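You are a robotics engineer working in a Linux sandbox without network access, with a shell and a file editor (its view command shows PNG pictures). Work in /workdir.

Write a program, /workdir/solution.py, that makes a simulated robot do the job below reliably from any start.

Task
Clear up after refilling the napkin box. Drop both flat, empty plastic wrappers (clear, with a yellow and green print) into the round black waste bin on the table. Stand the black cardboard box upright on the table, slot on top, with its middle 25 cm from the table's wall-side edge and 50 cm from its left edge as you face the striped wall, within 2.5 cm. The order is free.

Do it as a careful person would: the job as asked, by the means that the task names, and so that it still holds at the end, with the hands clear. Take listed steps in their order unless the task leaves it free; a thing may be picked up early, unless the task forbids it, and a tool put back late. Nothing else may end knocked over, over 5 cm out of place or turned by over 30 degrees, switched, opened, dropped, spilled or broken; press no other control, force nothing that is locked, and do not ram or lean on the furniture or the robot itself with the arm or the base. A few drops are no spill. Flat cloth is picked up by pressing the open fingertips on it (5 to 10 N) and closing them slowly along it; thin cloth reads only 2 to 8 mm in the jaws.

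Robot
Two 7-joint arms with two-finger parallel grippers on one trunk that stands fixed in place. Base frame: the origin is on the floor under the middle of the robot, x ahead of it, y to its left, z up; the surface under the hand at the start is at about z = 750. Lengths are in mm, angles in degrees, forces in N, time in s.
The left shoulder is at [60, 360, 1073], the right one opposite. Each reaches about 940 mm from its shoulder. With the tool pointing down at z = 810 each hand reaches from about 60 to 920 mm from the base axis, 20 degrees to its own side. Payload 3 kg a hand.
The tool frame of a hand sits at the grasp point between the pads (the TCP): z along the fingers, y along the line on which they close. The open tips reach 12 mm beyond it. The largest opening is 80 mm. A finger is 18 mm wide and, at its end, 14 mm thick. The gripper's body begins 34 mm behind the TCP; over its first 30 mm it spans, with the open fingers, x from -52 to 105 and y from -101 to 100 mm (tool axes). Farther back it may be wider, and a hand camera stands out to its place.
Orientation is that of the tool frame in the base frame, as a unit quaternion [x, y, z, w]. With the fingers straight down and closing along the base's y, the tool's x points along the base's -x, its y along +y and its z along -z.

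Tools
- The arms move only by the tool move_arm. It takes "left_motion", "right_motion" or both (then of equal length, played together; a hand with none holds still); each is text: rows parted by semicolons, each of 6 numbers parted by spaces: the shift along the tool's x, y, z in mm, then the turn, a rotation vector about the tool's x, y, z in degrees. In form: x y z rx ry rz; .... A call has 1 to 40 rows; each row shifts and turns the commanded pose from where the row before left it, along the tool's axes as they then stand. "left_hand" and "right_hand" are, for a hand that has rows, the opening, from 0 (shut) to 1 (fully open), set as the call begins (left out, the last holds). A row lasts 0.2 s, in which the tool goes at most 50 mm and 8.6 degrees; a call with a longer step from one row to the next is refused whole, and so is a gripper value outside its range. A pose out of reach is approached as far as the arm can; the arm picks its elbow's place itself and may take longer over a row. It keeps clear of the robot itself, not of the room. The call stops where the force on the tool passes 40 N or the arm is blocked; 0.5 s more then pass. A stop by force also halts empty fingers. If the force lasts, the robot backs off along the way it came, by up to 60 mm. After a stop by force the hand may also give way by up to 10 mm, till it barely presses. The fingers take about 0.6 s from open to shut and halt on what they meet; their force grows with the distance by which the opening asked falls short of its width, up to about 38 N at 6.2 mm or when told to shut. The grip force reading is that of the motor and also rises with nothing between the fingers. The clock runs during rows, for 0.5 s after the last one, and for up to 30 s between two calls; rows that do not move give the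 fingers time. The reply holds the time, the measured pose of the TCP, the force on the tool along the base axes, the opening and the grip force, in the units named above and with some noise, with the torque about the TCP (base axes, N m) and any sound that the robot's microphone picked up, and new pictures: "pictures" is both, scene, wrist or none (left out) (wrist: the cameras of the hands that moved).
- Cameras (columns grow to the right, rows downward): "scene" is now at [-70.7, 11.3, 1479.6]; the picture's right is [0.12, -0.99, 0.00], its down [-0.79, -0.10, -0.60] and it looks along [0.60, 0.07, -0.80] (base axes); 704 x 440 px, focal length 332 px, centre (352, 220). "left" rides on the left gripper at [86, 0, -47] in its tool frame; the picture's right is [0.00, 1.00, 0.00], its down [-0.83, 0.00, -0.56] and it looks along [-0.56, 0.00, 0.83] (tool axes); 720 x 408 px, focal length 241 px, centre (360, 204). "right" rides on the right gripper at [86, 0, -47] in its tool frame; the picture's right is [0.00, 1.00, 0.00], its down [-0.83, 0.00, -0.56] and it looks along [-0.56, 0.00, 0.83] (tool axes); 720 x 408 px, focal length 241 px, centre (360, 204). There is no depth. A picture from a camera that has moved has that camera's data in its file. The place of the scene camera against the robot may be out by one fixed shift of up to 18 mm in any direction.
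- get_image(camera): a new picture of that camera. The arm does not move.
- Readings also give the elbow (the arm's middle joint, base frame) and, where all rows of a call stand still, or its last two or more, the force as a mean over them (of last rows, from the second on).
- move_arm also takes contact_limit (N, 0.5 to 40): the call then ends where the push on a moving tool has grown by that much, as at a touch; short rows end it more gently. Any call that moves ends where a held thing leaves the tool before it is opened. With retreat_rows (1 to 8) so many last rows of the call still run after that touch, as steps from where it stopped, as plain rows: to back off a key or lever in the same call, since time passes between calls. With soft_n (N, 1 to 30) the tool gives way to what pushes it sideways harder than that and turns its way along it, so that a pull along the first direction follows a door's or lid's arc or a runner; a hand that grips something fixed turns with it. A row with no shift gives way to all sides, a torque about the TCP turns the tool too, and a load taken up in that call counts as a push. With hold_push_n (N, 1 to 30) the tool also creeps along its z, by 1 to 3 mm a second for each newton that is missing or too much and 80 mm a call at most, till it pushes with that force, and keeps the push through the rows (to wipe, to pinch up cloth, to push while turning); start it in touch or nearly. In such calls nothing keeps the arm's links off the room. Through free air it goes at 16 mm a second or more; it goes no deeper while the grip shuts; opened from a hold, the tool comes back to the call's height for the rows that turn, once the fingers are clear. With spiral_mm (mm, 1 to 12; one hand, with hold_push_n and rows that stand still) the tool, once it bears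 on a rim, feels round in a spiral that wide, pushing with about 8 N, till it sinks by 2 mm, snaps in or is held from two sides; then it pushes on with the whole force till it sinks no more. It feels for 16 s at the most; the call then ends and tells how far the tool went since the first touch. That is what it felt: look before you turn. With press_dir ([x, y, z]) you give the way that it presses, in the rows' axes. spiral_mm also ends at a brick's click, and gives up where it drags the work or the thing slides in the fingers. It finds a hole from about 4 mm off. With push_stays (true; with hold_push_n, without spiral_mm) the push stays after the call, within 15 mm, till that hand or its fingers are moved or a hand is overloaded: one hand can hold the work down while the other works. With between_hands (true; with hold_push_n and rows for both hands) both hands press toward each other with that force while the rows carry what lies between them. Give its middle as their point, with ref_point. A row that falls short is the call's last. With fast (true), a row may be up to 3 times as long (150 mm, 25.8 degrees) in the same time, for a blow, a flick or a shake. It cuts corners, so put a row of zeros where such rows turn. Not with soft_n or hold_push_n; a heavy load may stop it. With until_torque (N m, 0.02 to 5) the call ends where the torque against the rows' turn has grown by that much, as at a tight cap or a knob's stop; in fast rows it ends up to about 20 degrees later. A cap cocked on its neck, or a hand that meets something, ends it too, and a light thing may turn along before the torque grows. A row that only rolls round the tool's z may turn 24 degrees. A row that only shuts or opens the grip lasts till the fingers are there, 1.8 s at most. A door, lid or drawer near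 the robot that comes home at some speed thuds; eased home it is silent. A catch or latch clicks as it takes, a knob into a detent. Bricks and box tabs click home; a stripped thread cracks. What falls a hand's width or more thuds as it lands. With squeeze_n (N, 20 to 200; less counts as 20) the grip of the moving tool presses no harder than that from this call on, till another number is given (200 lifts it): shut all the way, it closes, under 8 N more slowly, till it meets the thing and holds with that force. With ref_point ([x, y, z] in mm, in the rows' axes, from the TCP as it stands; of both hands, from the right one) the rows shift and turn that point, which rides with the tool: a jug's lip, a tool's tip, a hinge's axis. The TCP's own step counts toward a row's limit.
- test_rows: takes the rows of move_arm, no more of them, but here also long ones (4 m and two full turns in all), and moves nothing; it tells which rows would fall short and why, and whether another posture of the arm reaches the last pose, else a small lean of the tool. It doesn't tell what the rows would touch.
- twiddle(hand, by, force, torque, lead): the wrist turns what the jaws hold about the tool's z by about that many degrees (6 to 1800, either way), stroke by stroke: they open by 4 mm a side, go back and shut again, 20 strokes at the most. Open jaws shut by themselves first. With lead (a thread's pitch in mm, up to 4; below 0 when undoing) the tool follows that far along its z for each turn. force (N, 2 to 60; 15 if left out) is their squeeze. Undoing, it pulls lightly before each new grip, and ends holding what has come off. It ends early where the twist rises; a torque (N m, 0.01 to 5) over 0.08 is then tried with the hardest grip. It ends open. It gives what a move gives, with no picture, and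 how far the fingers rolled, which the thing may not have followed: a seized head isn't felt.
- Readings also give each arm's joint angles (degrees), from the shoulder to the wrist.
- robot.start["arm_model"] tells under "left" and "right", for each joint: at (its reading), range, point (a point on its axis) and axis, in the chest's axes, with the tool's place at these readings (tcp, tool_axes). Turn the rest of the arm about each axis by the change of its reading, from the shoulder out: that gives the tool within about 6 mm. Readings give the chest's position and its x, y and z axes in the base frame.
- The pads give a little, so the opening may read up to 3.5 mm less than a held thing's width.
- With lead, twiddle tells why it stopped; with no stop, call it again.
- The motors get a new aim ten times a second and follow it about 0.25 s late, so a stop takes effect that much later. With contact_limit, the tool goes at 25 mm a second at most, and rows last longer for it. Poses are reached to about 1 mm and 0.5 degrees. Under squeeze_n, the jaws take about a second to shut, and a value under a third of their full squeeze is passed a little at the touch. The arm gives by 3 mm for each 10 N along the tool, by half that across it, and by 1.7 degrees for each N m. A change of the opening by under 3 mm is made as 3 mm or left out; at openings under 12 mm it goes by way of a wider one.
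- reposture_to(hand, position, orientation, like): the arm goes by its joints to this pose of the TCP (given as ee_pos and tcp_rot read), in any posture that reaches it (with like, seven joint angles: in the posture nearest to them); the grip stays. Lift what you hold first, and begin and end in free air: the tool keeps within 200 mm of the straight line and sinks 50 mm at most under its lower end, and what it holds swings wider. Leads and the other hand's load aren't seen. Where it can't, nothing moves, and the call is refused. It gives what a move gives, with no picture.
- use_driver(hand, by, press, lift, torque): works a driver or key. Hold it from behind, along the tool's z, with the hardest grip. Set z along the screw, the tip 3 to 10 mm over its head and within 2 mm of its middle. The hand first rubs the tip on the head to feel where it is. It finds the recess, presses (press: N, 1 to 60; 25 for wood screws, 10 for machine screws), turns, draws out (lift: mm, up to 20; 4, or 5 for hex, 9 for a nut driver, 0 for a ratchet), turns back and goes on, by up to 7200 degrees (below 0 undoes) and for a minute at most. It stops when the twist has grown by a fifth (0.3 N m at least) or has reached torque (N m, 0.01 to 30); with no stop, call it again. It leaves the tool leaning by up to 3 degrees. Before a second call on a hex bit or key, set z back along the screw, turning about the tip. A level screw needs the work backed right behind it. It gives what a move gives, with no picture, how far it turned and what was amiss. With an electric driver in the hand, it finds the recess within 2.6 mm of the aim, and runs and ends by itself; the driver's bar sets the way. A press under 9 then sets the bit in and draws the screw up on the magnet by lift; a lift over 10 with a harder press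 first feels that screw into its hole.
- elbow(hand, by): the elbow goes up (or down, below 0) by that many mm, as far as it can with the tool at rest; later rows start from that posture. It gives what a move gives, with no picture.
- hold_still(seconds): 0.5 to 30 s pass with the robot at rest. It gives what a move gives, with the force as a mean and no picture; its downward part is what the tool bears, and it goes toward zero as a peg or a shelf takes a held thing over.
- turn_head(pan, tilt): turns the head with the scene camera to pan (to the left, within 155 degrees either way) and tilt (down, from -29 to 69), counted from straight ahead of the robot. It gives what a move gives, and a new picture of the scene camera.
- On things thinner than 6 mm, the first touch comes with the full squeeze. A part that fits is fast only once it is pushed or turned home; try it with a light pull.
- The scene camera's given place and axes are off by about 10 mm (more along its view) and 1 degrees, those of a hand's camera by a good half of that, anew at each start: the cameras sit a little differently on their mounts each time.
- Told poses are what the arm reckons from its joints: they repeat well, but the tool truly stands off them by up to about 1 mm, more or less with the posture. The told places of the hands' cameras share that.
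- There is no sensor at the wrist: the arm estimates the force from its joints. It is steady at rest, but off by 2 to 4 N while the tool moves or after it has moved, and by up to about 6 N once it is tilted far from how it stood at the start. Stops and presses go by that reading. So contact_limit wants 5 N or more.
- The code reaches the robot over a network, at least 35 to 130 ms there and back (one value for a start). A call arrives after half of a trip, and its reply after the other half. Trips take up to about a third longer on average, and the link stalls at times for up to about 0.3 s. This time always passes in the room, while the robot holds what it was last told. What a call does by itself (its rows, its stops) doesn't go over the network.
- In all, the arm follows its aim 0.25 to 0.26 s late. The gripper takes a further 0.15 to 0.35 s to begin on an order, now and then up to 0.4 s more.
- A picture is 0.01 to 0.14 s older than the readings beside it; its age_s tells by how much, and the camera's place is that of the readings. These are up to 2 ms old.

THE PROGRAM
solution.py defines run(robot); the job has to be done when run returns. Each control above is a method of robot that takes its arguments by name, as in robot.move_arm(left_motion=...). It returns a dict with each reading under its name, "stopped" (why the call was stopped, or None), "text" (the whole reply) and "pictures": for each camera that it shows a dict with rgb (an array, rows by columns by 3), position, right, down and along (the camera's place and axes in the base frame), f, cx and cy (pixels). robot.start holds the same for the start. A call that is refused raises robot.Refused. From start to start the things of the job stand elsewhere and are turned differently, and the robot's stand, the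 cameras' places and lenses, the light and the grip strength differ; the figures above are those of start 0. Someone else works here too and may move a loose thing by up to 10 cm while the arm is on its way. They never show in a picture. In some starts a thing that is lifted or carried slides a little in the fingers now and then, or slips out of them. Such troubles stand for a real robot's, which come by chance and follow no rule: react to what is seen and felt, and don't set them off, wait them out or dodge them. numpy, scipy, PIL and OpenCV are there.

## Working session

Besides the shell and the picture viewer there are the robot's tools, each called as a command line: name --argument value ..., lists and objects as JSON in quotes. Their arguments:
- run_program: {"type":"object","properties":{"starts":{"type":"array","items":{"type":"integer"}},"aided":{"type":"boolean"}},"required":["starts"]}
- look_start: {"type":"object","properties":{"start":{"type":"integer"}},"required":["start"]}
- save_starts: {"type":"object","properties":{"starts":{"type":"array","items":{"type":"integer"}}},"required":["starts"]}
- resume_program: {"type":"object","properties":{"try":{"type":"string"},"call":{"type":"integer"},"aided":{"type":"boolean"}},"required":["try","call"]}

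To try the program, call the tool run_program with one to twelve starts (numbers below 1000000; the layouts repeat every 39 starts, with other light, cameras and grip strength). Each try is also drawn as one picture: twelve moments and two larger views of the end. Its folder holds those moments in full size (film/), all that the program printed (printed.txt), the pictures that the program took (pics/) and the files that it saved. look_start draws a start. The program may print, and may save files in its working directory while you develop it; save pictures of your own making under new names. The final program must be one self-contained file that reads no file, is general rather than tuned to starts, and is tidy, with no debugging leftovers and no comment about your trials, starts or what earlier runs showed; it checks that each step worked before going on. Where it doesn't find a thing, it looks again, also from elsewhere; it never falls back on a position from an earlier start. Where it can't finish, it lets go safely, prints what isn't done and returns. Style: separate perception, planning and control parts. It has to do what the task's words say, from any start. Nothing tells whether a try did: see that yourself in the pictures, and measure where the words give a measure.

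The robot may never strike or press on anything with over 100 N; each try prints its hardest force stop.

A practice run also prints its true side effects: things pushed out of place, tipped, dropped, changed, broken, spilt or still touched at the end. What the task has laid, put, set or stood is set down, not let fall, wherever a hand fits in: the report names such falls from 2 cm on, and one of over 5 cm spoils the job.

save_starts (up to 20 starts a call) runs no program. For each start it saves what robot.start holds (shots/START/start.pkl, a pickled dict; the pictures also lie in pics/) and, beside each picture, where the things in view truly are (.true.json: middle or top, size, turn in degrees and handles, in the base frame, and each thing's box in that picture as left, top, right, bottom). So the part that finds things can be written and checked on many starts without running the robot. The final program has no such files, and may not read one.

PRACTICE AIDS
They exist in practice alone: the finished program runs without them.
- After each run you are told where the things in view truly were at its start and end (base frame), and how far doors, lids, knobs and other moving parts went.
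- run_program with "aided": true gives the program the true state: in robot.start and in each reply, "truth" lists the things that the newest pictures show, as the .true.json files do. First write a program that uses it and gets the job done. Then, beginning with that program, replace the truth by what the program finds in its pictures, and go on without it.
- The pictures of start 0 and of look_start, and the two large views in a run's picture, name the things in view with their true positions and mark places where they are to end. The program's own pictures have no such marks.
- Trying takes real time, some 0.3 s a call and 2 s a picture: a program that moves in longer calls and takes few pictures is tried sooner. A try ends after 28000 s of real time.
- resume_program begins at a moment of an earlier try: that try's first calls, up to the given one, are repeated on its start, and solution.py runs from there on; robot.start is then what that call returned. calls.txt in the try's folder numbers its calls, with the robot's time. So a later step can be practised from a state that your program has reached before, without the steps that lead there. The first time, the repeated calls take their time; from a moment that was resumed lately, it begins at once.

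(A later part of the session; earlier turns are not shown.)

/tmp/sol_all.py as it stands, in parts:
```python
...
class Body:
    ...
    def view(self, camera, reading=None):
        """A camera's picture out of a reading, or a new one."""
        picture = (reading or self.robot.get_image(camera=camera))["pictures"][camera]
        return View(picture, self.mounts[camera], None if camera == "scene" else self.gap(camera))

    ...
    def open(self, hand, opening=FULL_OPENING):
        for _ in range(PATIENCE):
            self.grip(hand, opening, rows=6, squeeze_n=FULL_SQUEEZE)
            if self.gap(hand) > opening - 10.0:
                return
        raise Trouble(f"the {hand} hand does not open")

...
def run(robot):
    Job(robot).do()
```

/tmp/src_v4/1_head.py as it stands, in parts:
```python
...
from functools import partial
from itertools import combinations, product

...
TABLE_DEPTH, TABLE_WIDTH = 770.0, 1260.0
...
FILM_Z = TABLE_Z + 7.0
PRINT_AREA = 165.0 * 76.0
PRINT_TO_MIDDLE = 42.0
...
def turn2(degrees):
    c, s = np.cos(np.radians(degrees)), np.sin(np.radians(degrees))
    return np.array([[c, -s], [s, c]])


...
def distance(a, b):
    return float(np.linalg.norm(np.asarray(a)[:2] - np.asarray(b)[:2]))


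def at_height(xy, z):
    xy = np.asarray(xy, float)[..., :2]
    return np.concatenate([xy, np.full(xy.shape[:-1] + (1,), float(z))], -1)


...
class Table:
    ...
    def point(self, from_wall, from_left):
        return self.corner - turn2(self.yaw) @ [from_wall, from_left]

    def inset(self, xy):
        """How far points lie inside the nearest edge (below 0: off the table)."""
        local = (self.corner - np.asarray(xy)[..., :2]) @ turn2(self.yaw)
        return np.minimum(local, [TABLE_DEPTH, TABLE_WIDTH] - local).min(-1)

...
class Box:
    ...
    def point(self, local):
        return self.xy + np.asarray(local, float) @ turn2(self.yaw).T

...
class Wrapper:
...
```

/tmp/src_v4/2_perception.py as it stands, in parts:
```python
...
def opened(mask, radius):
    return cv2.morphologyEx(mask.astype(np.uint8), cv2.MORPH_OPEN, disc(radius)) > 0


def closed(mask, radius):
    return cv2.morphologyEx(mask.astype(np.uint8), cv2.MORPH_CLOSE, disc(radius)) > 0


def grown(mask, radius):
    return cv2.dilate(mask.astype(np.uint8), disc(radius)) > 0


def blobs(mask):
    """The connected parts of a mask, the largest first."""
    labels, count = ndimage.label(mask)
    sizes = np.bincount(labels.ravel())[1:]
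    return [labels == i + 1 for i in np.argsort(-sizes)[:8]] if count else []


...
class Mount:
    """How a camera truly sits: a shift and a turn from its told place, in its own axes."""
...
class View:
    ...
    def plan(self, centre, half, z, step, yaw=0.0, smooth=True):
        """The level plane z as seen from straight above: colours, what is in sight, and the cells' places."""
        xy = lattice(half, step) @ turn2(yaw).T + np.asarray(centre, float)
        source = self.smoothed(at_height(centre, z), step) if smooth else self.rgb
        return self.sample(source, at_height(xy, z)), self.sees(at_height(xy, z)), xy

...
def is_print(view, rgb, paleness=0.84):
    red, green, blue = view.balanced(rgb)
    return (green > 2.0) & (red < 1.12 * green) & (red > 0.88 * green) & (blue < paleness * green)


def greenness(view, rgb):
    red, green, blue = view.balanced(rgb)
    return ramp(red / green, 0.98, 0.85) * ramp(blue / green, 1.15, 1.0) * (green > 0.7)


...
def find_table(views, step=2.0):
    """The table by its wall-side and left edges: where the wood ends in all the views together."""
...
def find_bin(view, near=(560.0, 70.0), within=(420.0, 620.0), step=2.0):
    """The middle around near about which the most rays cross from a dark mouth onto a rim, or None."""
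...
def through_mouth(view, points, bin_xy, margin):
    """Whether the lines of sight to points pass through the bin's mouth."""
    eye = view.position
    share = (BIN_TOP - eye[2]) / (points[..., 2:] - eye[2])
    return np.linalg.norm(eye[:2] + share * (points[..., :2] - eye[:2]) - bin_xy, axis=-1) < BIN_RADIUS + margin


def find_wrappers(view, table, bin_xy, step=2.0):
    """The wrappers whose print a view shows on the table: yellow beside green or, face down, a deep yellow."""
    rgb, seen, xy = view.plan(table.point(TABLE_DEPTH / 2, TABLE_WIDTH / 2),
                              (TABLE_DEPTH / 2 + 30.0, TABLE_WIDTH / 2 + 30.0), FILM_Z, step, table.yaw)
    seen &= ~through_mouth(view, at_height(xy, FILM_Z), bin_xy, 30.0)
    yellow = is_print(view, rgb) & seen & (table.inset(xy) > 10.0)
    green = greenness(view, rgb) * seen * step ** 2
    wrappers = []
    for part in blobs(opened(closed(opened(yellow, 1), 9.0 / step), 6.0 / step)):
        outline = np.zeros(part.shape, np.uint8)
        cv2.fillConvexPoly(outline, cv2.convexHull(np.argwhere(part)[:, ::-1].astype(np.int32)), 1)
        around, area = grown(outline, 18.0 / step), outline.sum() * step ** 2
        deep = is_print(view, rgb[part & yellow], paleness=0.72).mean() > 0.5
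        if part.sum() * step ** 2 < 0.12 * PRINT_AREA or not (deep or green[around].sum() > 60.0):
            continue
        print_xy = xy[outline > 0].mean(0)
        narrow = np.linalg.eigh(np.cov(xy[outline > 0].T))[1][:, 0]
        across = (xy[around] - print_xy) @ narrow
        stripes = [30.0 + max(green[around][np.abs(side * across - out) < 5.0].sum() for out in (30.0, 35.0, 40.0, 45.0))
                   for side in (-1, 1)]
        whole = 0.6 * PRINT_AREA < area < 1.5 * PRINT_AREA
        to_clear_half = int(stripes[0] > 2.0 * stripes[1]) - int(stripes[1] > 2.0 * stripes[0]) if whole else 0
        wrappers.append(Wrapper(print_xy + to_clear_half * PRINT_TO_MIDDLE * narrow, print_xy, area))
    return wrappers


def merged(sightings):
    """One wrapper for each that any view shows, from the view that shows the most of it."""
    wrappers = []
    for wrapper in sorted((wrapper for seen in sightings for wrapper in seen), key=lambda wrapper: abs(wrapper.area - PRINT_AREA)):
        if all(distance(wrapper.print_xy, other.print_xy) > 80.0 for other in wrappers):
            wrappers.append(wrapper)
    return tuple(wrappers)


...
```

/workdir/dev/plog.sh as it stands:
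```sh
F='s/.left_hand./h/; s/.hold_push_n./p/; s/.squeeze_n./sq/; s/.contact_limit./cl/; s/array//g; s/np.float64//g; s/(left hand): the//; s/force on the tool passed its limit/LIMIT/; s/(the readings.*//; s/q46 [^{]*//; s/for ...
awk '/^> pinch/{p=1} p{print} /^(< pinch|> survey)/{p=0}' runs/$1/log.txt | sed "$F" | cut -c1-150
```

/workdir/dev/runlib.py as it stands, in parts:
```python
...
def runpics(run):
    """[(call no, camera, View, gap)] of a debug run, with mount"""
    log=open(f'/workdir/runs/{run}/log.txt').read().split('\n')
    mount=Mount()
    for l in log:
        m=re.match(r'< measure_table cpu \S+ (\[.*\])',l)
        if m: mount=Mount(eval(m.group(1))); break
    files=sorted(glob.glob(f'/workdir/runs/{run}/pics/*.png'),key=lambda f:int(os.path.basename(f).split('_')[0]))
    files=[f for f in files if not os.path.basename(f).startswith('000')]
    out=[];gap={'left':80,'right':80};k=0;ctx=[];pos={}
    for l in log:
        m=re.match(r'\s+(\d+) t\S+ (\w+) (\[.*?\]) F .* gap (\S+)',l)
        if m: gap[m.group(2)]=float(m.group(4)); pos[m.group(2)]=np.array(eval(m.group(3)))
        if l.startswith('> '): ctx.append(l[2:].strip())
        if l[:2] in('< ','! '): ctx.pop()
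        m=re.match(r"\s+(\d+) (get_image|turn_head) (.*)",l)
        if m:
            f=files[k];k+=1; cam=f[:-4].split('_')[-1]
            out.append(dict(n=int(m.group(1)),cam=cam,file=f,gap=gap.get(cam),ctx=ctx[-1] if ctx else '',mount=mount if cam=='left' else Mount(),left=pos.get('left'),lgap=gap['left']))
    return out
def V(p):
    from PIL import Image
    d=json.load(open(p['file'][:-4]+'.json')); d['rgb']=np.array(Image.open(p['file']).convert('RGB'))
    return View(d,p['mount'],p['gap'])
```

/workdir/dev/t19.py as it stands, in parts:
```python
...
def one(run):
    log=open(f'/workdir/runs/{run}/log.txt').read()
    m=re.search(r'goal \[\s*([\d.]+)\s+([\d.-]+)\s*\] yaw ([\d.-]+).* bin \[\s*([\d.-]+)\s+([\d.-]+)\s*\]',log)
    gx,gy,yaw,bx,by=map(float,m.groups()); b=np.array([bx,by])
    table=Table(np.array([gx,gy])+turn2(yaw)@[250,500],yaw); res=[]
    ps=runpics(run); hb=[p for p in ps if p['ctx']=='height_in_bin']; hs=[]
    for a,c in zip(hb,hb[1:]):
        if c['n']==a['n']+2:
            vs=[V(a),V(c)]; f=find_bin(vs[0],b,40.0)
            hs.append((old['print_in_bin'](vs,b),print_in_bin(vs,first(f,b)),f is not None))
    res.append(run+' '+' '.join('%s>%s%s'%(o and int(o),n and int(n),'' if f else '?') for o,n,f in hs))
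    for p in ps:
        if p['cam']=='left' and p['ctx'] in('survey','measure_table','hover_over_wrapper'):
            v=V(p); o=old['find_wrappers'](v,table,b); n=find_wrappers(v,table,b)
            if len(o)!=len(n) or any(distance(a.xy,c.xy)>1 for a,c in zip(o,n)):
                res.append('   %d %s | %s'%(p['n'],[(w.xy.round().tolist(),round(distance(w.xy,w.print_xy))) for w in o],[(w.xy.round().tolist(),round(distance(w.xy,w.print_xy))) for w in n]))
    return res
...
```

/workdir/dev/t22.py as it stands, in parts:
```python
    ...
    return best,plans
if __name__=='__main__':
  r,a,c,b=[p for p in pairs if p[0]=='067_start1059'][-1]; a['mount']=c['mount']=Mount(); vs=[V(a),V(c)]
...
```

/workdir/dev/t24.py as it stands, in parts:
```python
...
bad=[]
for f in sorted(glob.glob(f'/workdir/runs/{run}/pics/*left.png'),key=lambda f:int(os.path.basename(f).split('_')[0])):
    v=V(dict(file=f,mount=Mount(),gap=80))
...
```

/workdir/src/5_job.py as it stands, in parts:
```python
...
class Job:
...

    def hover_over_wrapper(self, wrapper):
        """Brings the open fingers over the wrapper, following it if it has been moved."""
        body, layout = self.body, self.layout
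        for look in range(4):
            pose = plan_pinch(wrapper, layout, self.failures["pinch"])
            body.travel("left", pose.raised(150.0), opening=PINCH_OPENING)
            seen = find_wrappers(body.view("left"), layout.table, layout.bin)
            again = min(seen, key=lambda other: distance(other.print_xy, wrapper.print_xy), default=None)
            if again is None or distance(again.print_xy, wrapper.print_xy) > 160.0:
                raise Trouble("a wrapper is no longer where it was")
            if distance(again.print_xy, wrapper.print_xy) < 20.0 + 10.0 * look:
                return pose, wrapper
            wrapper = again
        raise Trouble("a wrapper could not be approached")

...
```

View /workdir/view/fp.png

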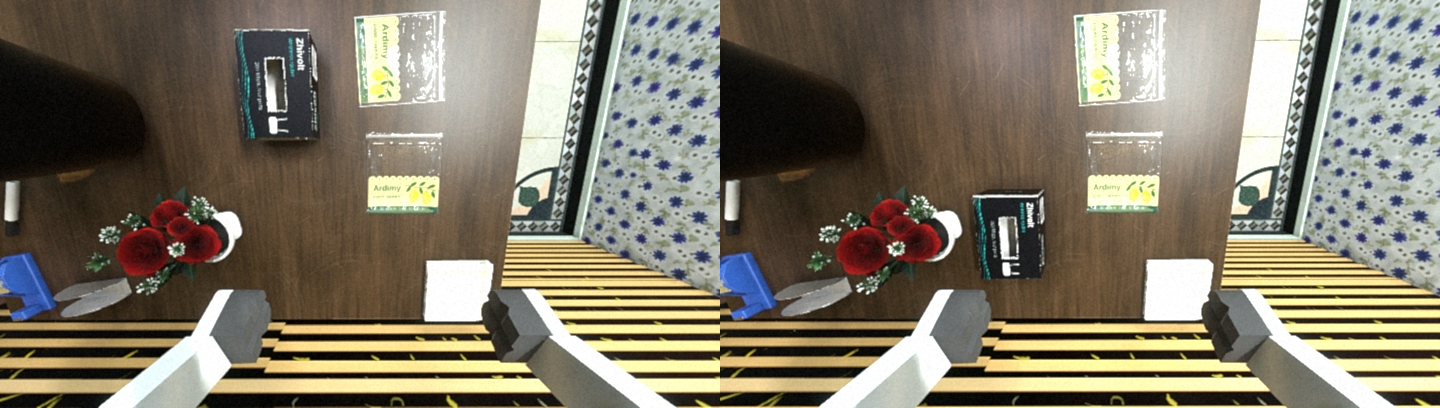

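```bash
cd /workdir && ls runs/069_start139 && python3 - <<'EOF'
p='src/2_perception.py'; s=open(p).read()
old=s[s.index('def find_wrappers('):s.index('def merged(')]
new='''def yellow_patches(view, rgb, within, step, palenesses=(0.84, 0.8, 0.76, 0.72)):
    """The convex outlines of patches of print; one that glare on the wood has swollen is judged more strictly."""
    yellow = is_print(view, rgb, palenesses[0]) & within
    for part in blobs(opened(closed(opened(yellow, 1), 9.0 / step), 6.0 / step)):
        outline = np.zeros(part.shape, np.uint8)
        cv2.fillConvexPoly(outline, cv2.convexHull(np.argwhere(part)[:, ::-1].astype(np.int32)), 1)
        if outline.sum() * step ** 2 > 1.5 * PRINT_AREA and palenesses[1:]:
            yield from yellow_patches(view, rgb, part, step, palenesses[1:])
        elif part.sum() * step ** 2 > 0.12 * PRINT_AREA:
            yield outline > 0


def find_wrappers(view, table, bin_xy, step=2.0):
    """The wrappers whose print a view shows on the table: yellow beside green or, face down, a deep yellow."""
    rgb, seen, xy = view.plan(table.point(TABLE_DEPTH / 2, TABLE_WIDTH / 2),
                              (TABLE_DEPTH / 2 + 30.0, TABLE_WIDTH / 2 + 30.0), FILM_Z, step, table.yaw)
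    seen &= ~through_mouth(view, at_height(xy, FILM_Z), bin_xy, 30.0)
    green = greenness(view, rgb) * seen * step ** 2
    wrappers = []
    for patch in yellow_patches(view, rgb, seen & (table.inset(xy) > 10.0), step):
        around, area = grown(patch, 18.0 / step), patch.sum() * step ** 2
        if green[around].sum() < 60.0 and is_print(view, rgb[patch], paleness=0.72).mean() < 0.4:
            continue
        print_xy = xy[patch].mean(0)
        narrow = np.linalg.eigh(np.cov(xy[patch].T))[1][:, 0]
        across = (xy[around] - print_xy) @ narrow
        stripes = [30.0 + max(green[around][np.abs(side * across - out) < 5.0].sum() for out in (30.0, 35.0, 40.0, 45.0))
                   for side in (-1, 1)]
        whole = 0.6 * PRINT_AREA < area < 1.5 * PRINT_AREA
        to_clear_half = int(stripes[0] > 2.0 * stripes[1]) - int(stripes[1] > 2.0 * stripes[0]) if whole else 0
        wrappers.append(Wrapper(print_xy + to_clear_half * PRINT_TO_MIDDLE * narrow, print_xy, area))
    return wrappers


'''
s=s.replace(old,new)
s=s.replace('''    wrappers = []
    for wrapper in sorted((wrapper for seen in sightings for wrapper in seen), key=lambda wrapper: abs(wrapper.area - PRINT_AREA)):
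''','''    wrappers = []
    for wrapper in sorted(chain(*sightings), key=lambda wrapper: abs(wrapper.area - PRINT_AREA)):
''')
open(p,'w').write(s)
p='src/1_head.py'; s=open(p).read()
s=s.replace('from itertools import combinations, product','from itertools import chain, combinations, product')
open(p,'w').write(s)
EOF
cat > dev/t25.py <<'EOF'
from runlib import *
import sys
from multiprocessing import Pool
old={'__name__':'sol'}
exec(''.join(open('/tmp/src_v4/'+f).read() for f in sorted(os.listdir('/tmp/src_v4')) if f.endswith('.py')),old)
def one(run):
    if os.path.exists(f'/workdir/runs/{run}/log.txt'):
        log=open(f'/workdir/runs/{run}/log.txt').read()
        m=re.search(r'goal \[\s*([\d.]+)\s+([\d.-]+)\s*\] yaw ([\d.-]+).* bin \[\s*([\d.-]+)\s+([\d.-]+)\s*\]',log)
        gx,gy,yaw,bx,by=map(float,m.groups()); b=np.array([bx,by])
        table=Table(np.array([gx,gy])+turn2(yaw)@[250,500],yaw)
        ps=[p for p in runpics(run) if p['cam']=='left' and p['ctx'] in('survey','measure_table','hover_over_wrapper')]
    else:
        fs=sorted(glob.glob(f'/workdir/runs/{run}/pics/*left.png'),key=lambda f:int(os.path.basename(f).split('_')[0]))[1:]
        ps=[dict(file=f,mount=Mount(),gap=80,n=int(os.path.basename(f).split('_')[0])) for f in fs]
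        vs=[V(p) for p in ps[:4]]; table=find_table(vs); b=find_bin(vs[0])
    res=[];N=0
    for p in ps:
        v=V(p); o=old['find_wrappers'](v,table,b); n=find_wrappers(v,table,b); N+=1
        fmt=lambda W:[(*w.xy.round().astype(int).tolist(),round(w.area/PRINT_AREA,1)) for w in W]
        if len(o)!=len(n) or any(min(distance(a.xy,c.xy) for c in n)>2 for a in o):
            res.append(('%s %d %s | %s'%(run[4:],p['n'],fmt(o),fmt(n))).replace('np.float64',''))
    return N,res
if __name__=='__main__':
    runs=[r for r in sorted(os.listdir('/workdir/runs')) if r[:3] in sys.argv[1:]]
    with Pool(2) as P: R=P.map(one,runs)
    print(sum(r[0] for r in R))
    for r in R:
        for l in r[1]: print(l)
EOF
cd dev && python3 t25.py 037 038 066 067 069 2>&1 | cut -c1-180
```

```text
calls.txt
film
film.png
pics
printed.txt
solution.py
776
start1004 25 [(383, 371, (1.5)), (597, 446, (1.1))] | [(366, 430, (0.9)), (597, 446, (1.1))]
start1009 27 [(414, 399, (1.6)), (644, 441, (1.0))] | [(412, 425, (1.2)), (644, 441, (1.0))]
start1017 10 [(608, 492, (1.7)), (363, 473, (1.2))] | [(592, 492, (1.1)), (363, 473, (1.2))]
start1017 27 [(597, 496, (2.0)), (363, 474, (1.3))] | [(593, 490, (1.1)), (363, 474, (1.3))]
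start1017 56 [(587, 513, (2.8))] | [(593, 492, (1.1))]
start107 25 [(374, 366, (1.5)), (597, 443, (1.1))] | [(365, 427, (1.0)), (597, 443, (1.1))]
start110 27 [(475, 539, (8.7))] | [(592, 491, (1.1)), (362, 473, (1.2))]
start111 27 [(377, 355, (1.7)), (589, 391, (1.0))] | [(367, 378, (1.1)), (589, 391, (1.0))]
start112 25 [(386, 314, (3.3)), (648, 445, (1.1))] | [(417, 428, (1.0)), (648, 445, (1.1))]
start113 27 [(430, 502, (5.7)), (591, 439, (1.1))] | [(363, 423, (1.2)), (591, 439, (1.1))]
start114 25 [(369, 319, (3.5)), (597, 445, (1.1))] | [(367, 429, (0.9)), (597, 445, (1.1))]
start117 27 [(362, 429, (1.4)), (602, 452, (1.9))] | [(362, 429, (1.4)), (592, 441, (1.1))]
start117 56 [(610, 451, (1.7)), (877, -260, (0.1))] | [(592, 441, (1.1)), (877, -260, (0.1))]
start117 81 [(585, 455, (2.6)), (887, -259, (0.2))] | [(594, 440, (1.1)), (887, -259, (0.2))]
start1057 34 [(360, 358, (1.8)), (590, 390, (1.1))] | [(366, 378, (1.1)), (590, 390, (1.1))]
start1058 34 [(363, 429, (1.3)), (605, 452, (1.7))] | [(363, 429, (1.3)), (591, 443, (1.0))]
start1057 34 [(361, 359, (1.8)), (591, 391, (1.1))] | [(365, 378, (1.1)), (591, 391, (1.1))]
start1064 51 [(429, 454, (3.9)), (591, 441, (1.1))] | [(365, 424, (1.2)), (591, 441, (1.1))]
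start1068 52 [(600, 496, (2.0)), (366, 476, (1.3))] | [(592, 495, (1.1)), (366, 476, (1.3))]
start1068 80 [(569, 557, (3.9)), (357, 440, (1.4))] | [(593, 496, (1.1)), (357, 440, (1.4))]
start1068 116 [(587, 531, (3.0))] | [(592, 495, (1.1))]
start131 34 [(386, 437, (1.5)), (595, 490, (1.2))] | [(364, 475, (1.0)), (595, 490, (1.2))]
start138 12 [(556, 563, (4.3)), (369, 477, (1.4))] | [(590, 500, (0.9)), (369, 477, (1.4))]
start138 34 [(390, 403, (1.6)), (597, 490, (1.1))] | [(407, 422, (0.3)), (597, 490, (1.1))]
start138 37 [(485, 531, (8.2))] | [(595, 489, (1.1)), (367, 472, (1.2))]
start138 76 [(525, 558, (5.8))] | [(595, 489, (1.1))]
start139 12 [(467, 551, (9.0))] | [(588, 501, (1.1)), (363, 484, (1.1))]
start139 35 [(427, 556, (5.8)), (590, 499, (1.2))] | [(363, 484, (1.1)), (590, 499, (1.2))]
start139 59 [(442, 561, (10.3))] | [(590, 500, (1.2)), (365, 485, (1.1))]
start139 95 [(447, 581, (8.8))] | [(591, 499, (1.1))]
start139 111 [(448, 581, (8.8))] | [(591, 498, (1.2))]
start139 120 [(451, 582, (8.9))] | [(590, 500, (1.1))]
start140 37 [(421, 481, (5.1)), (584, 435, (1.1))] | [(355, 418, (1.2)), (584, 435, (1.1))]
```

```bash
cd /workdir && ls && cat dev/build.sh && dev/build.sh final && wc solution.py && awk 'length>130' solution.py
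```

```text
dev
exp
pics
runs
shots
solution.py
src
start0
view
#!/bin/bash
cd /workdir
if [ "$1" = final ]; then cat src/*.py > solution.py; else cat src/*.py dev/tail.py $1 > solution.py; fi
python3 -c "import ast;ast.parse(open('solution.py').read())"
 1270  6971 60005 solution.py
        return max(np.linalg.norm(other.position - self.position), 3.0 * np.degrees((self.rotation.inv() * other.rotation).magnitude()))
```

```bash
cd /workdir && cat src/1_head.py src/2*.py
```

```text
"""Clear the table: the two wrappers into the waste bin, the slotted box onto its place.

The left hand does the work; the right one stands aside and watches the bin.
Lengths are in mm, angles in degrees, forces in N, all in the base frame.
"""
from collections import Counter
from dataclasses import dataclass
from functools import partial
from itertools import chain, combinations, product

import cv2
import numpy as np
from scipy import ndimage, optimize
from scipy.spatial.transform import Rotation

# The job
FROM_WALL_EDGE = 250.0
FROM_LEFT_EDGE = 500.0
PLACE_TOLERANCE = 25.0

# The things
TABLE_Z = 750.0
TABLE_DEPTH, TABLE_WIDTH = 770.0, 1260.0
BOX_HALF = np.array([89.0, 64.0])
BOX_TOP = TABLE_Z + 82.0
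SLOT_MIDDLE, SLOT_HALF = np.array([-2.0, 1.0]), np.array([42.0, 15.0])
BIN_TOP = TABLE_Z + 265.0
BIN_RADIUS, BIN_MOUTH_RADIUS, BIN_FOOT_RADIUS = 122.0, 113.0, 90.0
FILM_Z = TABLE_Z + 7.0
PRINT_AREA = 165.0 * 76.0
PRINT_TO_MIDDLE = 42.0
FLOWERS_Z, FLOWERS_TOP = TABLE_Z + 155.0, TABLE_Z + 240.0
FLOWERS_RADIUS, POT_RADIUS = 95.0, 65.0

# The robot
SHOULDERS = {"left": np.array([60.0, 360.0, 1073.0]), "right": np.array([60.0, -360.0, 1073.0])}
FULL_OPENING = 80.0
TIP_LENGTH, TIP_THICKNESS = 12.0, 14.0
CAMERA_IN_TOOL = np.array([86.0, 0.0, -47.0])
CAMERA_AXES_IN_TOOL = np.array([[0.0, -0.83, -0.56], [1.0, 0.0, 0.0], [0.0, -0.56, 0.83]])
DOWN = np.array([0.0, 0.0, -1.0])


def turn2(degrees):
    c, s = np.cos(np.radians(degrees)), np.sin(np.radians(degrees))
    return np.array([[c, -s], [s, c]])


def heading(vector):
    return float(np.degrees(np.arctan2(vector[1], vector[0])))


def wrapped(degrees, period=360.0):
    return (degrees + period / 2) % period - period / 2


def distance(a, b):
    return float(np.linalg.norm(np.asarray(a)[:2] - np.asarray(b)[:2]))


def at_height(xy, z):
    xy = np.asarray(xy, float)[..., :2]
    return np.concatenate([xy, np.full(xy.shape[:-1] + (1,), float(z))], -1)


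@dataclass
class Pose:
    """A place of the TCP. At yaw 0 the jaws close along y; a lean tips the fingers toward the yaw."""
    position: np.ndarray
    rotation: Rotation

    @staticmethod
    def down(position, yaw=0.0, lean=0.0):
        return Pose(np.array(position, float), Rotation.from_euler("ZY", [yaw, 180.0 - lean], degrees=True))

    def at(self, xy=None, z=None):
        return Pose(at_height(self.position if xy is None else xy, self.position[2] if z is None else z), self.rotation)

    def raised(self, by):
        return self.at(z=self.position[2] + by)

    def points(self, local):
        return self.position + self.rotation.apply(local)

    def toward(self, other, share):
        turn = (self.rotation.inv() * other.rotation).as_rotvec()
        return Pose(self.position + share * (other.position - self.position), self.rotation * Rotation.from_rotvec(share * turn))

    def way_to(self, other):
        """How far it is to other, a degree of turn counting as 3 mm."""
        return max(np.linalg.norm(other.position - self.position), 3.0 * np.degrees((self.rotation.inv() * other.rotation).magnitude()))


@dataclass
class Table:
    corner: np.ndarray  # where the wall-side edge meets the left edge
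    yaw: float

    def point(self, from_wall, from_left):
        return self.corner - turn2(self.yaw) @ [from_wall, from_left]

    def inset(self, xy):
        """How far points lie inside the nearest edge (below 0: off the table)."""
        local = (self.corner - np.asarray(xy)[..., :2]) @ turn2(self.yaw)
        return np.minimum(local, [TABLE_DEPTH, TABLE_WIDTH] - local).min(-1)

    @property
    def goal(self):
        return self.point(FROM_WALL_EDGE, FROM_LEFT_EDGE)


@dataclass
class Box:
    xy: np.ndarray
    yaw: float  # of the long axis, away from the end flap

    def point(self, local):
        return self.xy + np.asarray(local, float) @ turn2(self.yaw).T

    def is_near(self, other):
        return distance(self.xy, other.xy) < 15.0 and abs(wrapped(self.yaw - other.yaw)) < 8.0


@dataclass
class Wrapper:
    xy: np.ndarray
    print_xy: np.ndarray
    area: float


@dataclass
class Layout:
    """What was last seen."""
    table: Table = None
    box: Box = None
    bin: np.ndarray = None
    flowers: np.ndarray = None
    wrappers: tuple = ()


class Trouble(Exception):
    """A step did not work out."""


# ======================================================================================
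# Perception
# ======================================================================================

def lattice(half, step):
    n = np.round(np.broadcast_to(half, 2) / step).astype(int)
    return np.dstack(np.meshgrid(np.arange(-n[0], n[0] + 1), np.arange(-n[1], n[1] + 1), indexing="ij")) * float(step)


def disc(radius):
    size = 2 * max(1, int(round(radius))) + 1
    return cv2.getStructuringElement(cv2.MORPH_ELLIPSE, (size, size))


def opened(mask, radius):
    return cv2.morphologyEx(mask.astype(np.uint8), cv2.MORPH_OPEN, disc(radius)) > 0


def closed(mask, radius):
    return cv2.morphologyEx(mask.astype(np.uint8), cv2.MORPH_CLOSE, disc(radius)) > 0


def grown(mask, radius):
    return cv2.dilate(mask.astype(np.uint8), disc(radius)) > 0


def blobs(mask):
    """The connected parts of a mask, the largest first."""
    labels, count = ndimage.label(mask)
    sizes = np.bincount(labels.ravel())[1:]
    return [labels == i + 1 for i in np.argsort(-sizes)[:8]] if count else []


def ramp(value, zero, one):
    return np.clip((value - zero) / (one - zero), 0.0, 1.0)


class Mount:
    """How a camera truly sits: a shift and a turn from its told place, in its own axes."""

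    def __init__(self, error=np.zeros(6)):
        self.error = np.array(error, float)

    def correct(self, position, axes):
        return (position + axes @ self.error[:3],
                axes @ Rotation.from_rotvec(self.error[3:], degrees=True).as_matrix())


class View:
    """A picture with its camera; gap is the opening of the fingers that a hand's camera sees."""

    def __init__(self, picture, mount=None, gap=None):
        self.rgb = np.asarray(picture["rgb"], np.float32)
        self.told = (np.asarray(picture["position"], float),
                     np.column_stack([picture[k] for k in ("right", "down", "along")]).astype(float))
        self.f = float(picture["f"])
        self.centre = np.array([picture["cx"], picture["cy"]], float) - 0.5
        self.mount = mount or Mount()
        self.clear = self._clear_of_fingers(gap)
        self.wood = self._wood_colour()

    @property
    def position(self):
        return self.mount.correct(*self.told)[0]

    def _clear_of_fingers(self, gap):
        clear = np.ones(self.rgb.shape[:2], np.float32)
        for side in (-1, 1) if gap is not None else ():
            corners = np.array([[x, side * (gap / 2 + y), z] for x in (-15, 15)
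                                for y, z in ((-5, 15), (20, 15), (-5, -15), (8, -40), (36, -40), (30, -15))])
            local = (corners - CAMERA_IN_TOOL) @ CAMERA_AXES_IN_TOOL
            outline = cv2.convexHull((self.centre + self.f * local[:, :2] / local[:, 2:]).astype(np.int32))
            cv2.fillConvexPoly(clear, outline, 0.0)
        return clear

    def _wood_colour(self):
        """The table's colour in this picture: the yardstick for its exposure and colour cast."""
        rgb, seen, _ = self.plan((560.0, 70.0), (300.0, 560.0), TABLE_Z, 8.0, smooth=False)
        red, green, blue = np.moveaxis(rgb + 1.0, -1, 0)
        brown = seen & (red > 1.08 * green) & (red < 1.6 * green) & (blue < 0.87 * green) & (green > 18) & (green < 140)
        return np.median(rgb[brown], 0) if brown.sum() > 50 else np.array([63.0, 49.0, 33.0])

    def project(self, points, mount=None):
        position, axes = (mount or self.mount).correct(*self.told)
        local = (np.asarray(points, float) - position) @ axes
        depth = local[..., 2:]
        return np.where(depth > 1, self.centre + self.f * local[..., :2] / np.maximum(depth, 1), -1e4)

    def on_table(self, pixels, mount):
        position, axes = mount.correct(*self.told)
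        rays = np.column_stack([(pixels - self.centre) / self.f, np.ones(len(pixels))]) @ axes.T
        return position[:2] + rays[:, :2] * (TABLE_Z - position[2]) / rays[:, 2:]

    def sees(self, points):
        uv = np.round(self.project(points)).astype(int)
        rows, columns = self.clear.shape
        inside = (uv[..., 0] > 0) & (uv[..., 0] < columns - 1) & (uv[..., 1] > 0) & (uv[..., 1] < rows - 1)
        return inside & (self.clear[np.clip(uv[..., 1], 0, rows - 1), np.clip(uv[..., 0], 0, columns - 1)] > 0)

    def smoothed(self, point, step):
        """The picture, blurred so that it can be sampled every step mm around point."""
        pixels = step * self.f / np.linalg.norm(point - self.position)
        return cv2.GaussianBlur(self.rgb, (0, 0), max(0.5, 0.4 * pixels))

    def sample(self, source, points, mount=None):
        uv = self.project(points, mount).astype(np.float32)
        return cv2.remap(source, uv[..., 0], uv[..., 1], cv2.INTER_LINEAR, borderMode=cv2.BORDER_REPLICATE)

    def plan(self, centre, half, z, step, yaw=0.0, smooth=True):
        """The level plane z as seen from straight above: colours, what is in sight, and the cells' places."""
        xy = lattice(half, step) @ turn2(yaw).T + np.asarray(centre, float)
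        source = self.smoothed(at_height(centre, z), step) if smooth else self.rgb
        return self.sample(source, at_height(xy, z)), self.sees(at_height(xy, z)), xy

    def balanced(self, rgb):
        """Red, green and blue without the cast, in units of the table's green."""
        return np.moveaxis(rgb / self.wood * [1.29, 1.0, 0.67], -1, 0) + 1e-3


# ---- colours

def is_wood(view, rgb):
    red, green, blue = view.balanced(rgb)
    return (red - blue > 0.24) & (red - blue < 1.15) & (red - green > 0.25 * (red - blue)) & (green < 1.75)


def is_print(view, rgb, paleness=0.84):
    red, green, blue = view.balanced(rgb)
    return (green > 2.0) & (red < 1.12 * green) & (red > 0.88 * green) & (blue < paleness * green)


def greenness(view, rgb):
    red, green, blue = view.balanced(rgb)
    return ramp(red / green, 0.98, 0.85) * ramp(blue / green, 1.15, 1.0) * (green > 0.7)


def is_red(view, rgb):
    red, green, blue = view.balanced(rgb)
    return (red > 0.7) & (red > 2.5 * green) & (red > 2.5 * blue)


def blackness(view, rgb):
    red, green, blue = view.balanced(rgb)
    return ramp(green, 1.5, 0.9) * ramp(np.abs(red - blue), 0.36, 0.16)


# ---- the table

def best_line(along, across):
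    """The nearly level line across = a + b * along that most points lie on: (a, b, their count)."""
    best = (0.0, 0.0, 0)
    for slope in np.tan(np.radians(np.arange(-15.0, 15.1, 0.5))) if len(along) > 10 else ():
        offsets = np.sort(across - slope * along)
        counts = np.searchsorted(offsets, offsets + 7.0) - np.arange(len(offsets))
        if counts.max() > best[2]:
            best = (offsets[counts.argmax()] + 3.5, slope, int(counts.max()))
    offset, slope, count = best
    for _ in range(2 if count > 10 else 0):
        near = np.abs(across - offset - slope * along) < 5.0
        slope, offset = np.polyfit(along[near], across[near], 1)
    return offset, slope, count


def find_table(views, step=2.0):
    """The table by its wall-side and left edges: where the wood ends in all the views together."""
    edges = ([], [])
    maps = []
    for view in views:
        rgb, seen, xy = view.plan((680.0, 280.0), (520.0, 640.0), TABLE_Z, step)
        maps.append((opened(is_wood(view, rgb) & seen, 10.0 / step), seen))
    parts = blobs(np.any([wood for wood, _ in maps], 0))
    if not parts:
        return None
    for (wood, seen), axis in product(maps, (0, 1)):
        top, mask, in_sight, places = (np.moveaxis(a, axis, 0) for a in (parts[0], wood & parts[0], seen, xy))
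        lanes = np.flatnonzero(mask.any(0))
        last, last_of_all = (len(a) - 1 - a[::-1, lanes].argmax(0) for a in (mask, top))
        ahead = np.minimum(last + np.arange(1, 7)[:, None], len(mask) - 1)
        good = in_sight[ahead, lanes].all(0) & (last + 6 < len(mask)) & ((last_of_all - last) * step < 25.0)
        edges[axis].append(places[last[good], lanes[good]] + np.eye(2)[axis] * step / 2)
    lines = []
    for axis, points in enumerate(map(np.vstack, edges)):
        offset, slope, count = best_line(points[:, 1 - axis], points[:, axis])
        if count * step < 300.0:
            return None
        lines.append(points[np.abs(points[:, axis] - offset - slope * points[:, 1 - axis]) < 6.0])
    wall, left = lines

    def misfit(p):
        return np.r_[((wall - p[:2]) @ turn2(p[2]))[:, 0], ((left - p[:2]) @ turn2(p[2]))[:, 1]]

    fit = optimize.least_squares(misfit, [wall[:, 0].mean(), left[:, 1].mean(), 0.0])
    return Table(fit.x[:2], fit.x[2]) if np.std(fit.fun) < 5.0 else None


# ---- how a hand's camera sits

def grain(view, step):
    """The fine markings of the bare wood as seen from above (0 elsewhere), and the cells' places."""
    rgb, seen, xy = view.plan((600.0, 230.0), (440.0, 540.0), TABLE_Z, step)
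    bare = ~grown(~(closed(is_wood(view, rgb), 1) & seen), 8.0 / step)

    def local_mean(values, width):
        weight = cv2.GaussianBlur(bare.astype(np.float32), (0, 0), width / step)
        return cv2.GaussianBlur(values * bare, (0, 0), width / step) / np.maximum(weight, 1e-3)

    light = np.log(rgb.mean(-1) + 10.0)
    marks = local_mean(light, 1.5) - local_mean(light, 7.0)
    return np.clip(marks / np.sqrt(local_mean(marks ** 2, 30.0) + 1e-6), -3.0, 3.0) * bare, xy


def grain_matches(one, other, size, reach):
    """Patches of one grain map found again in the other: (cell, shift in cells, sharpness of the match)."""
    for row, column in product(*(range(reach, n - size - reach, size * 2 // 3) for n in one.shape)):
        patch = one[row:row + size, column:column + size]
        around = other[row - reach:row + size + reach, column - reach:column + size + reach]
        if min(np.mean(patch != 0), np.mean(around[reach:-reach, reach:-reach] != 0)) < 0.6:
            continue
        match = cv2.matchTemplate(around, patch, cv2.TM_CCORR_NORMED)
        i, j = np.unravel_index(match.argmax(), match.shape)
        if match[i, j] < 0.4 or not (0 < i < 2 * reach and 0 < j < 2 * reach):
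            continue
        near = match[i - 1:i + 2, j - 1:j + 2].astype(float)
        slope = np.array([near[2, 1] - near[0, 1], near[1, 2] - near[1, 0]]) / 2
        twist = (near[0, 2] + near[2, 0] - near[0, 0] - near[2, 2]) / 4
        curve = np.array([[2 * near[1, 1] - near[0, 1] - near[2, 1], twist], [twist, 2 * near[1, 1] - near[1, 0] - near[1, 2]]])
        if np.linalg.eigvalsh(curve)[0] > 1e-3:
            shift = np.array([i, j]) - reach + np.linalg.solve(curve, slope)
            yield (row + size // 2, column + size // 2), shift, np.linalg.cholesky(curve)


def fit_mount(views, step=1.5):
    """Sets the mount shared by the views so that they agree on the wood's grain; tells whether they do."""
    mount, spread = views[0].mount, np.array([6.0, 6.0, 8.0, 0.6, 0.6, 0.6])
    for reach, slack in ((45.0, 1.0), (9.0, 0.3)):
        maps, pairs = [grain(view, step) for view in views], []
        for (a, (one, xy)), (b, (other, _)) in combinations(zip(views, maps), 2):
            found = list(grain_matches(one, other, int(100.0 / step), int(reach / step)))
            if found:
                cells, shifts, weights = map(np.array, zip(*found))
                places = at_height(xy[tuple(cells.T)], TABLE_Z)
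                pairs.append((a, a.project(places), b, b.project(places + at_height(shifts * step, 0.0)), weights))
        if len(pairs) < 3:
            return False

        def misfit(error):
            trial = Mount(error)
            return np.concatenate([np.einsum("ni,nij->nj", a.on_table(in_a, trial) - b.on_table(in_b, trial), weights).ravel()
                                   for a, in_a, b, in_b, weights in pairs] + [0.3 * error / spread])

        for scale in (4.0 * slack, slack):
            fit = optimize.least_squares(misfit, mount.error, loss="cauchy", f_scale=scale, x_scale=spread)
            mount.error = fit.x
    return len(fit.fun) > 80 and np.median(np.abs(fit.fun)) < 0.3


# ---- the box

def box_pattern(step):
    """The box's top with a strip of table round it, as brightness and tealness."""
    fine = 4
    u, v = np.moveaxis(lattice(np.round((BOX_HALF + 6.0) / step) * step, step / fine), -1, 0)
    pattern = np.zeros(u.shape + (2,), np.float32)
    pattern[:] = (0.25, -0.12)
    for (u0, u1, v0, v1), look in (
            ((-89, 89, -64, 64), (0.0, 0.0)),
            ((-91, -87, -64, 64), (0.75, 0.0)),  # the flap's worn edge
            ((-47, 43, -16.5, 18.5), (0.9, 0.0)),  # the slot's cut rim
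            ((-44, 40, -14, 16), (0.35, 0.0)),
            ((-77, -26, 42, 52), (0.7, 0.0)),  # lines of text
            ((-77, -16, 29, 35), (0.35, 0.3)),
            ((-39, 40, -32.5, -26.5), (0.45, 0.0)),
            ((51.5, 81.5, -16, -2), (1.0, 0.0)),  # the router's picture
            ((54.5, 58, -2, 18), (0.65, 0.0)),
            ((74.5, 78, -2, 18), (0.65, 0.0)),
            ((-87, -42, -59, -50), (0.25, 0.3)),  # the waves
            ((-42, 12, -56, -46), (0.25, 0.3)),
            ((12, 56, -60, -51), (0.25, 0.3)),
            ((56, 89, -56, -46), (0.25, 0.3))):
        pattern[(u >= u0) & (u <= u1) & (v >= v0) & (v <= v1)] = look
    return cv2.GaussianBlur(pattern, (0, 0), 0.5 * fine)[::fine, ::fine]


def box_features(rgb):
    root = np.sqrt(rgb / 255.0)
    return np.dstack([root.mean(-1), (root[..., 1] + root[..., 2]) / 2 - root[..., 0]]).astype(np.float32)


def find_box(view, near=(560.0, 70.0), within=(480.0, 640.0), yaws=np.arange(-180.0, 180.0, 7.5)):
    """The slotted top of the box around near, or None."""
    step = 4.0
    pattern = box_pattern(step)
    source = box_features(view.smoothed(at_height(near, BOX_TOP), step))
    best = (-1.0, None)
    for yaw in yaws:
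        xy = lattice(np.abs(turn2(yaw)) @ np.broadcast_to(within, 2) + BOX_HALF, step) @ turn2(yaw).T + near
        match = cv2.matchTemplate(view.sample(source, at_height(xy, BOX_TOP)), pattern, cv2.TM_CCOEFF_NORMED)
        middles = xy[pattern.shape[0] // 2:, pattern.shape[1] // 2:][:match.shape[0], :match.shape[1]]
        match[~view.sees(at_height(middles, BOX_TOP)) | (np.abs(middles - near) > within).any(-1)] = -1.0
        peak = np.unravel_index(match.argmax(), match.shape)
        if match[peak] > best[0]:
            best = (match[peak], Box(middles[peak], yaw))
    if best[1] is None:
        return None
    box, score = refine_box(view, best[1])
    return box if score > 0.6 else None


def box_is_at(view, box):
    seen, score = refine_box(view, box)
    return score > 0.45 and distance(seen.xy, box.xy) < 8.0


def refine_box(view, box):
    """The pose near box where the print round the slot matches best, and how well (1 is a perfect match)."""
    pose = np.r_[box.xy, box.yaw]
    for step in (4.0, 2.0):
        local = lattice(BOX_HALF + 6.0, step)
        seen = view.sees(at_height(Box(pose[:2], pose[2]).point(local), BOX_TOP))
        if seen.mean() < 0.35:
            return box, 0.0
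        seen &= (np.abs(local) < BOX_HALF - 1.0).all(-1) & (np.abs(local - SLOT_MIDDLE) > SLOT_HALF - 2.0).any(-1)
        source = box_features(view.smoothed(at_height(pose, BOX_TOP), step))
        slopes = np.linalg.qr(np.column_stack([np.ones(seen.sum()), local[seen]]))[0]

        def evened(features):
            return (features[seen] - slopes @ (slopes.T @ features[seen])).ravel()

        pattern = evened(box_pattern(step))

        def mismatch(p):
            look = evened(view.sample(source, at_height(Box(p[:2], p[2]).point(local), BOX_TOP)))
            return -look @ pattern / (np.linalg.norm(look) * np.linalg.norm(pattern) + 1e-9)

        fit = optimize.minimize(mismatch, pose, method="Nelder-Mead", options={
            "initial_simplex": pose + np.vstack([np.zeros(3), np.eye(3) * step * 0.7]), "xatol": 0.05, "fatol": 1e-4})
        pose = fit.x
    return Box(pose[:2], wrapped(pose[2])), -fit.fun


# ---- the bin

def find_bin(view, near=(560.0, 70.0), within=(420.0, 620.0), step=2.0):
    """The middle around near about which the most rays cross from a dark mouth onto a rim, or None."""
    border = int((BIN_RADIUS + 10.0) / step)
    rgb, seen, xy = view.plan(near, np.add(np.broadcast_to(within, 2), border * step), BIN_TOP, step)
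    rgb = cv2.GaussianBlur(rgb, (0, 0), 1.0)
    light, black = np.log(rgb.mean(-1) + 0.2 * view.wood[1]), blackness(view, rgb).astype(np.float32)

    def at(cells, radius=0.0, angle=0.0):
        i, j = border + np.round(turn2(angle)[:, 0] * radius / step).astype(int)
        return cells[i:i + cells.shape[0] - 2 * border, j:j + cells.shape[1] - 2 * border]

    votes, voters, angles = 0.0, 0.0, np.arange(0.0, 360.0, 6.0)
    for angle in angles:
        in_sight = at(seen, BIN_MOUTH_RADIUS, angle)
        rise = at(light, BIN_MOUTH_RADIUS + 4.0, angle) - at(light, BIN_MOUTH_RADIUS - 4.0, angle)
        dark = np.minimum(at(black, BIN_MOUTH_RADIUS - 10.0, angle), at(black, BIN_MOUTH_RADIUS - 30.0, angle))
        votes, voters = votes + np.clip(rise / 0.3, -0.5, 1.0) * dark * in_sight, voters + in_sight
    score = votes / np.maximum(voters, 0.7 * len(angles))
    peak = np.unravel_index(score.argmax(), score.shape)
    return at(xy)[peak] if score[peak] > 0.5 else None


# ---- the wrappers and the flowers

def through_mouth(view, points, bin_xy, margin):
    """Whether the lines of sight to points pass through the bin's mouth."""
    eye = view.position
    share = (BIN_TOP - eye[2]) / (points[..., 2:] - eye[2])
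    return np.linalg.norm(eye[:2] + share * (points[..., :2] - eye[:2]) - bin_xy, axis=-1) < BIN_RADIUS + margin


def yellow_patches(view, rgb, within, step, palenesses=(0.84, 0.8, 0.76, 0.72)):
    """The convex outlines of patches of print; one that glare on the wood has swollen is judged more strictly."""
    yellow = is_print(view, rgb, palenesses[0]) & within
    for part in blobs(opened(closed(opened(yellow, 1), 9.0 / step), 6.0 / step)):
        outline = np.zeros(part.shape, np.uint8)
        cv2.fillConvexPoly(outline, cv2.convexHull(np.argwhere(part)[:, ::-1].astype(np.int32)), 1)
        if outline.sum() * step ** 2 > 1.5 * PRINT_AREA and palenesses[1:]:
            yield from yellow_patches(view, rgb, part, step, palenesses[1:])
        elif part.sum() * step ** 2 > 0.12 * PRINT_AREA:
            yield outline > 0


def find_wrappers(view, table, bin_xy, step=2.0):
    """The wrappers whose print a view shows on the table: yellow beside green or, face down, a deep yellow."""
    rgb, seen, xy = view.plan(table.point(TABLE_DEPTH / 2, TABLE_WIDTH / 2),
                              (TABLE_DEPTH / 2 + 30.0, TABLE_WIDTH / 2 + 30.0), FILM_Z, step, table.yaw)
    seen &= ~through_mouth(view, at_height(xy, FILM_Z), bin_xy, 30.0)
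    green = greenness(view, rgb) * seen * step ** 2
    wrappers = []
    for patch in yellow_patches(view, rgb, seen & (table.inset(xy) > 10.0), step):
        around, area = grown(patch, 18.0 / step), patch.sum() * step ** 2
        if green[around].sum() < 60.0 and is_print(view, rgb[patch], paleness=0.72).mean() < 0.4:
            continue
        print_xy = xy[patch].mean(0)
        narrow = np.linalg.eigh(np.cov(xy[patch].T))[1][:, 0]
        across = (xy[around] - print_xy) @ narrow
        stripes = [30.0 + max(green[around][np.abs(side * across - out) < 5.0].sum() for out in (30.0, 35.0, 40.0, 45.0))
                   for side in (-1, 1)]
        whole = 0.6 * PRINT_AREA < area < 1.5 * PRINT_AREA
        to_clear_half = int(stripes[0] > 2.0 * stripes[1]) - int(stripes[1] > 2.0 * stripes[0]) if whole else 0
        wrappers.append(Wrapper(print_xy + to_clear_half * PRINT_TO_MIDDLE * narrow, print_xy, area))
    return wrappers


def merged(sightings):
    """One wrapper for each that any view shows, from the view that shows the most of it."""
    wrappers = []
    for wrapper in sorted(chain(*sightings), key=lambda wrapper: abs(wrapper.area - PRINT_AREA)):
        if all(distance(wrapper.print_xy, other.print_xy) > 80.0 for other in wrappers):
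            wrappers.append(wrapper)
    return tuple(wrappers)


def shows_print_in_bin(view, bin_xy, step=2.0):
    rgb, seen, xy = view.plan(bin_xy, BIN_RADIUS, BIN_TOP, step)
    inside = np.linalg.norm(xy - bin_xy, axis=-1) < BIN_MOUTH_RADIUS - 3.0
    return opened(is_print(view, rgb) & seen & inside, 1).sum() * step ** 2 > 60.0


def find_lodged(views, bin_xy, step=2.0):
    """Where two views from above, set apart along y, agree on print at the height of the bin's rim, or None."""
    def blurred(values, width):
        return cv2.GaussianBlur(values, (0, 0), width / step)

    agreed = False
    for z in np.arange(BIN_TOP - 45.0, BIN_TOP + 46.0, 5.0):
        printed, edges = True, []
        for view in views:
            rgb, seen, xy = view.plan(bin_xy, BIN_RADIUS + 130.0, z, step)
            printed = printed & closed(is_print(view, rgb) & seen, 5.0 / step)
            edges.append(np.gradient(blurred(np.sqrt(rgb.mean(-1)), 3.0), axis=1))
        one, other = edges
        agreed = agreed | printed & (2.0 * blurred(one * other, 12.0) > 0.65 * blurred(one ** 2 + other ** 2 + 0.01, 12.0))
    parts = blobs(agreed)
    return xy[parts[0]].mean(0) if parts and parts[0].sum() * step ** 2 > 2200.0 else None


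def find_flowers(view, table, step=4.0):
    """The middle of the bunch of red flowers, or None."""
    rgb, seen, xy = view.plan(table.point(TABLE_DEPTH / 2, TABLE_WIDTH / 2),
                              (TABLE_DEPTH / 2, TABLE_WIDTH / 2), FLOWERS_Z, step, table.yaw)
    parts = blobs(closed(opened(is_red(view, rgb) & seen, 1), 20.0 / step))
    return xy[parts[0]].mean(0) if parts and parts[0].sum() * step ** 2 > 2000.0 else None
```

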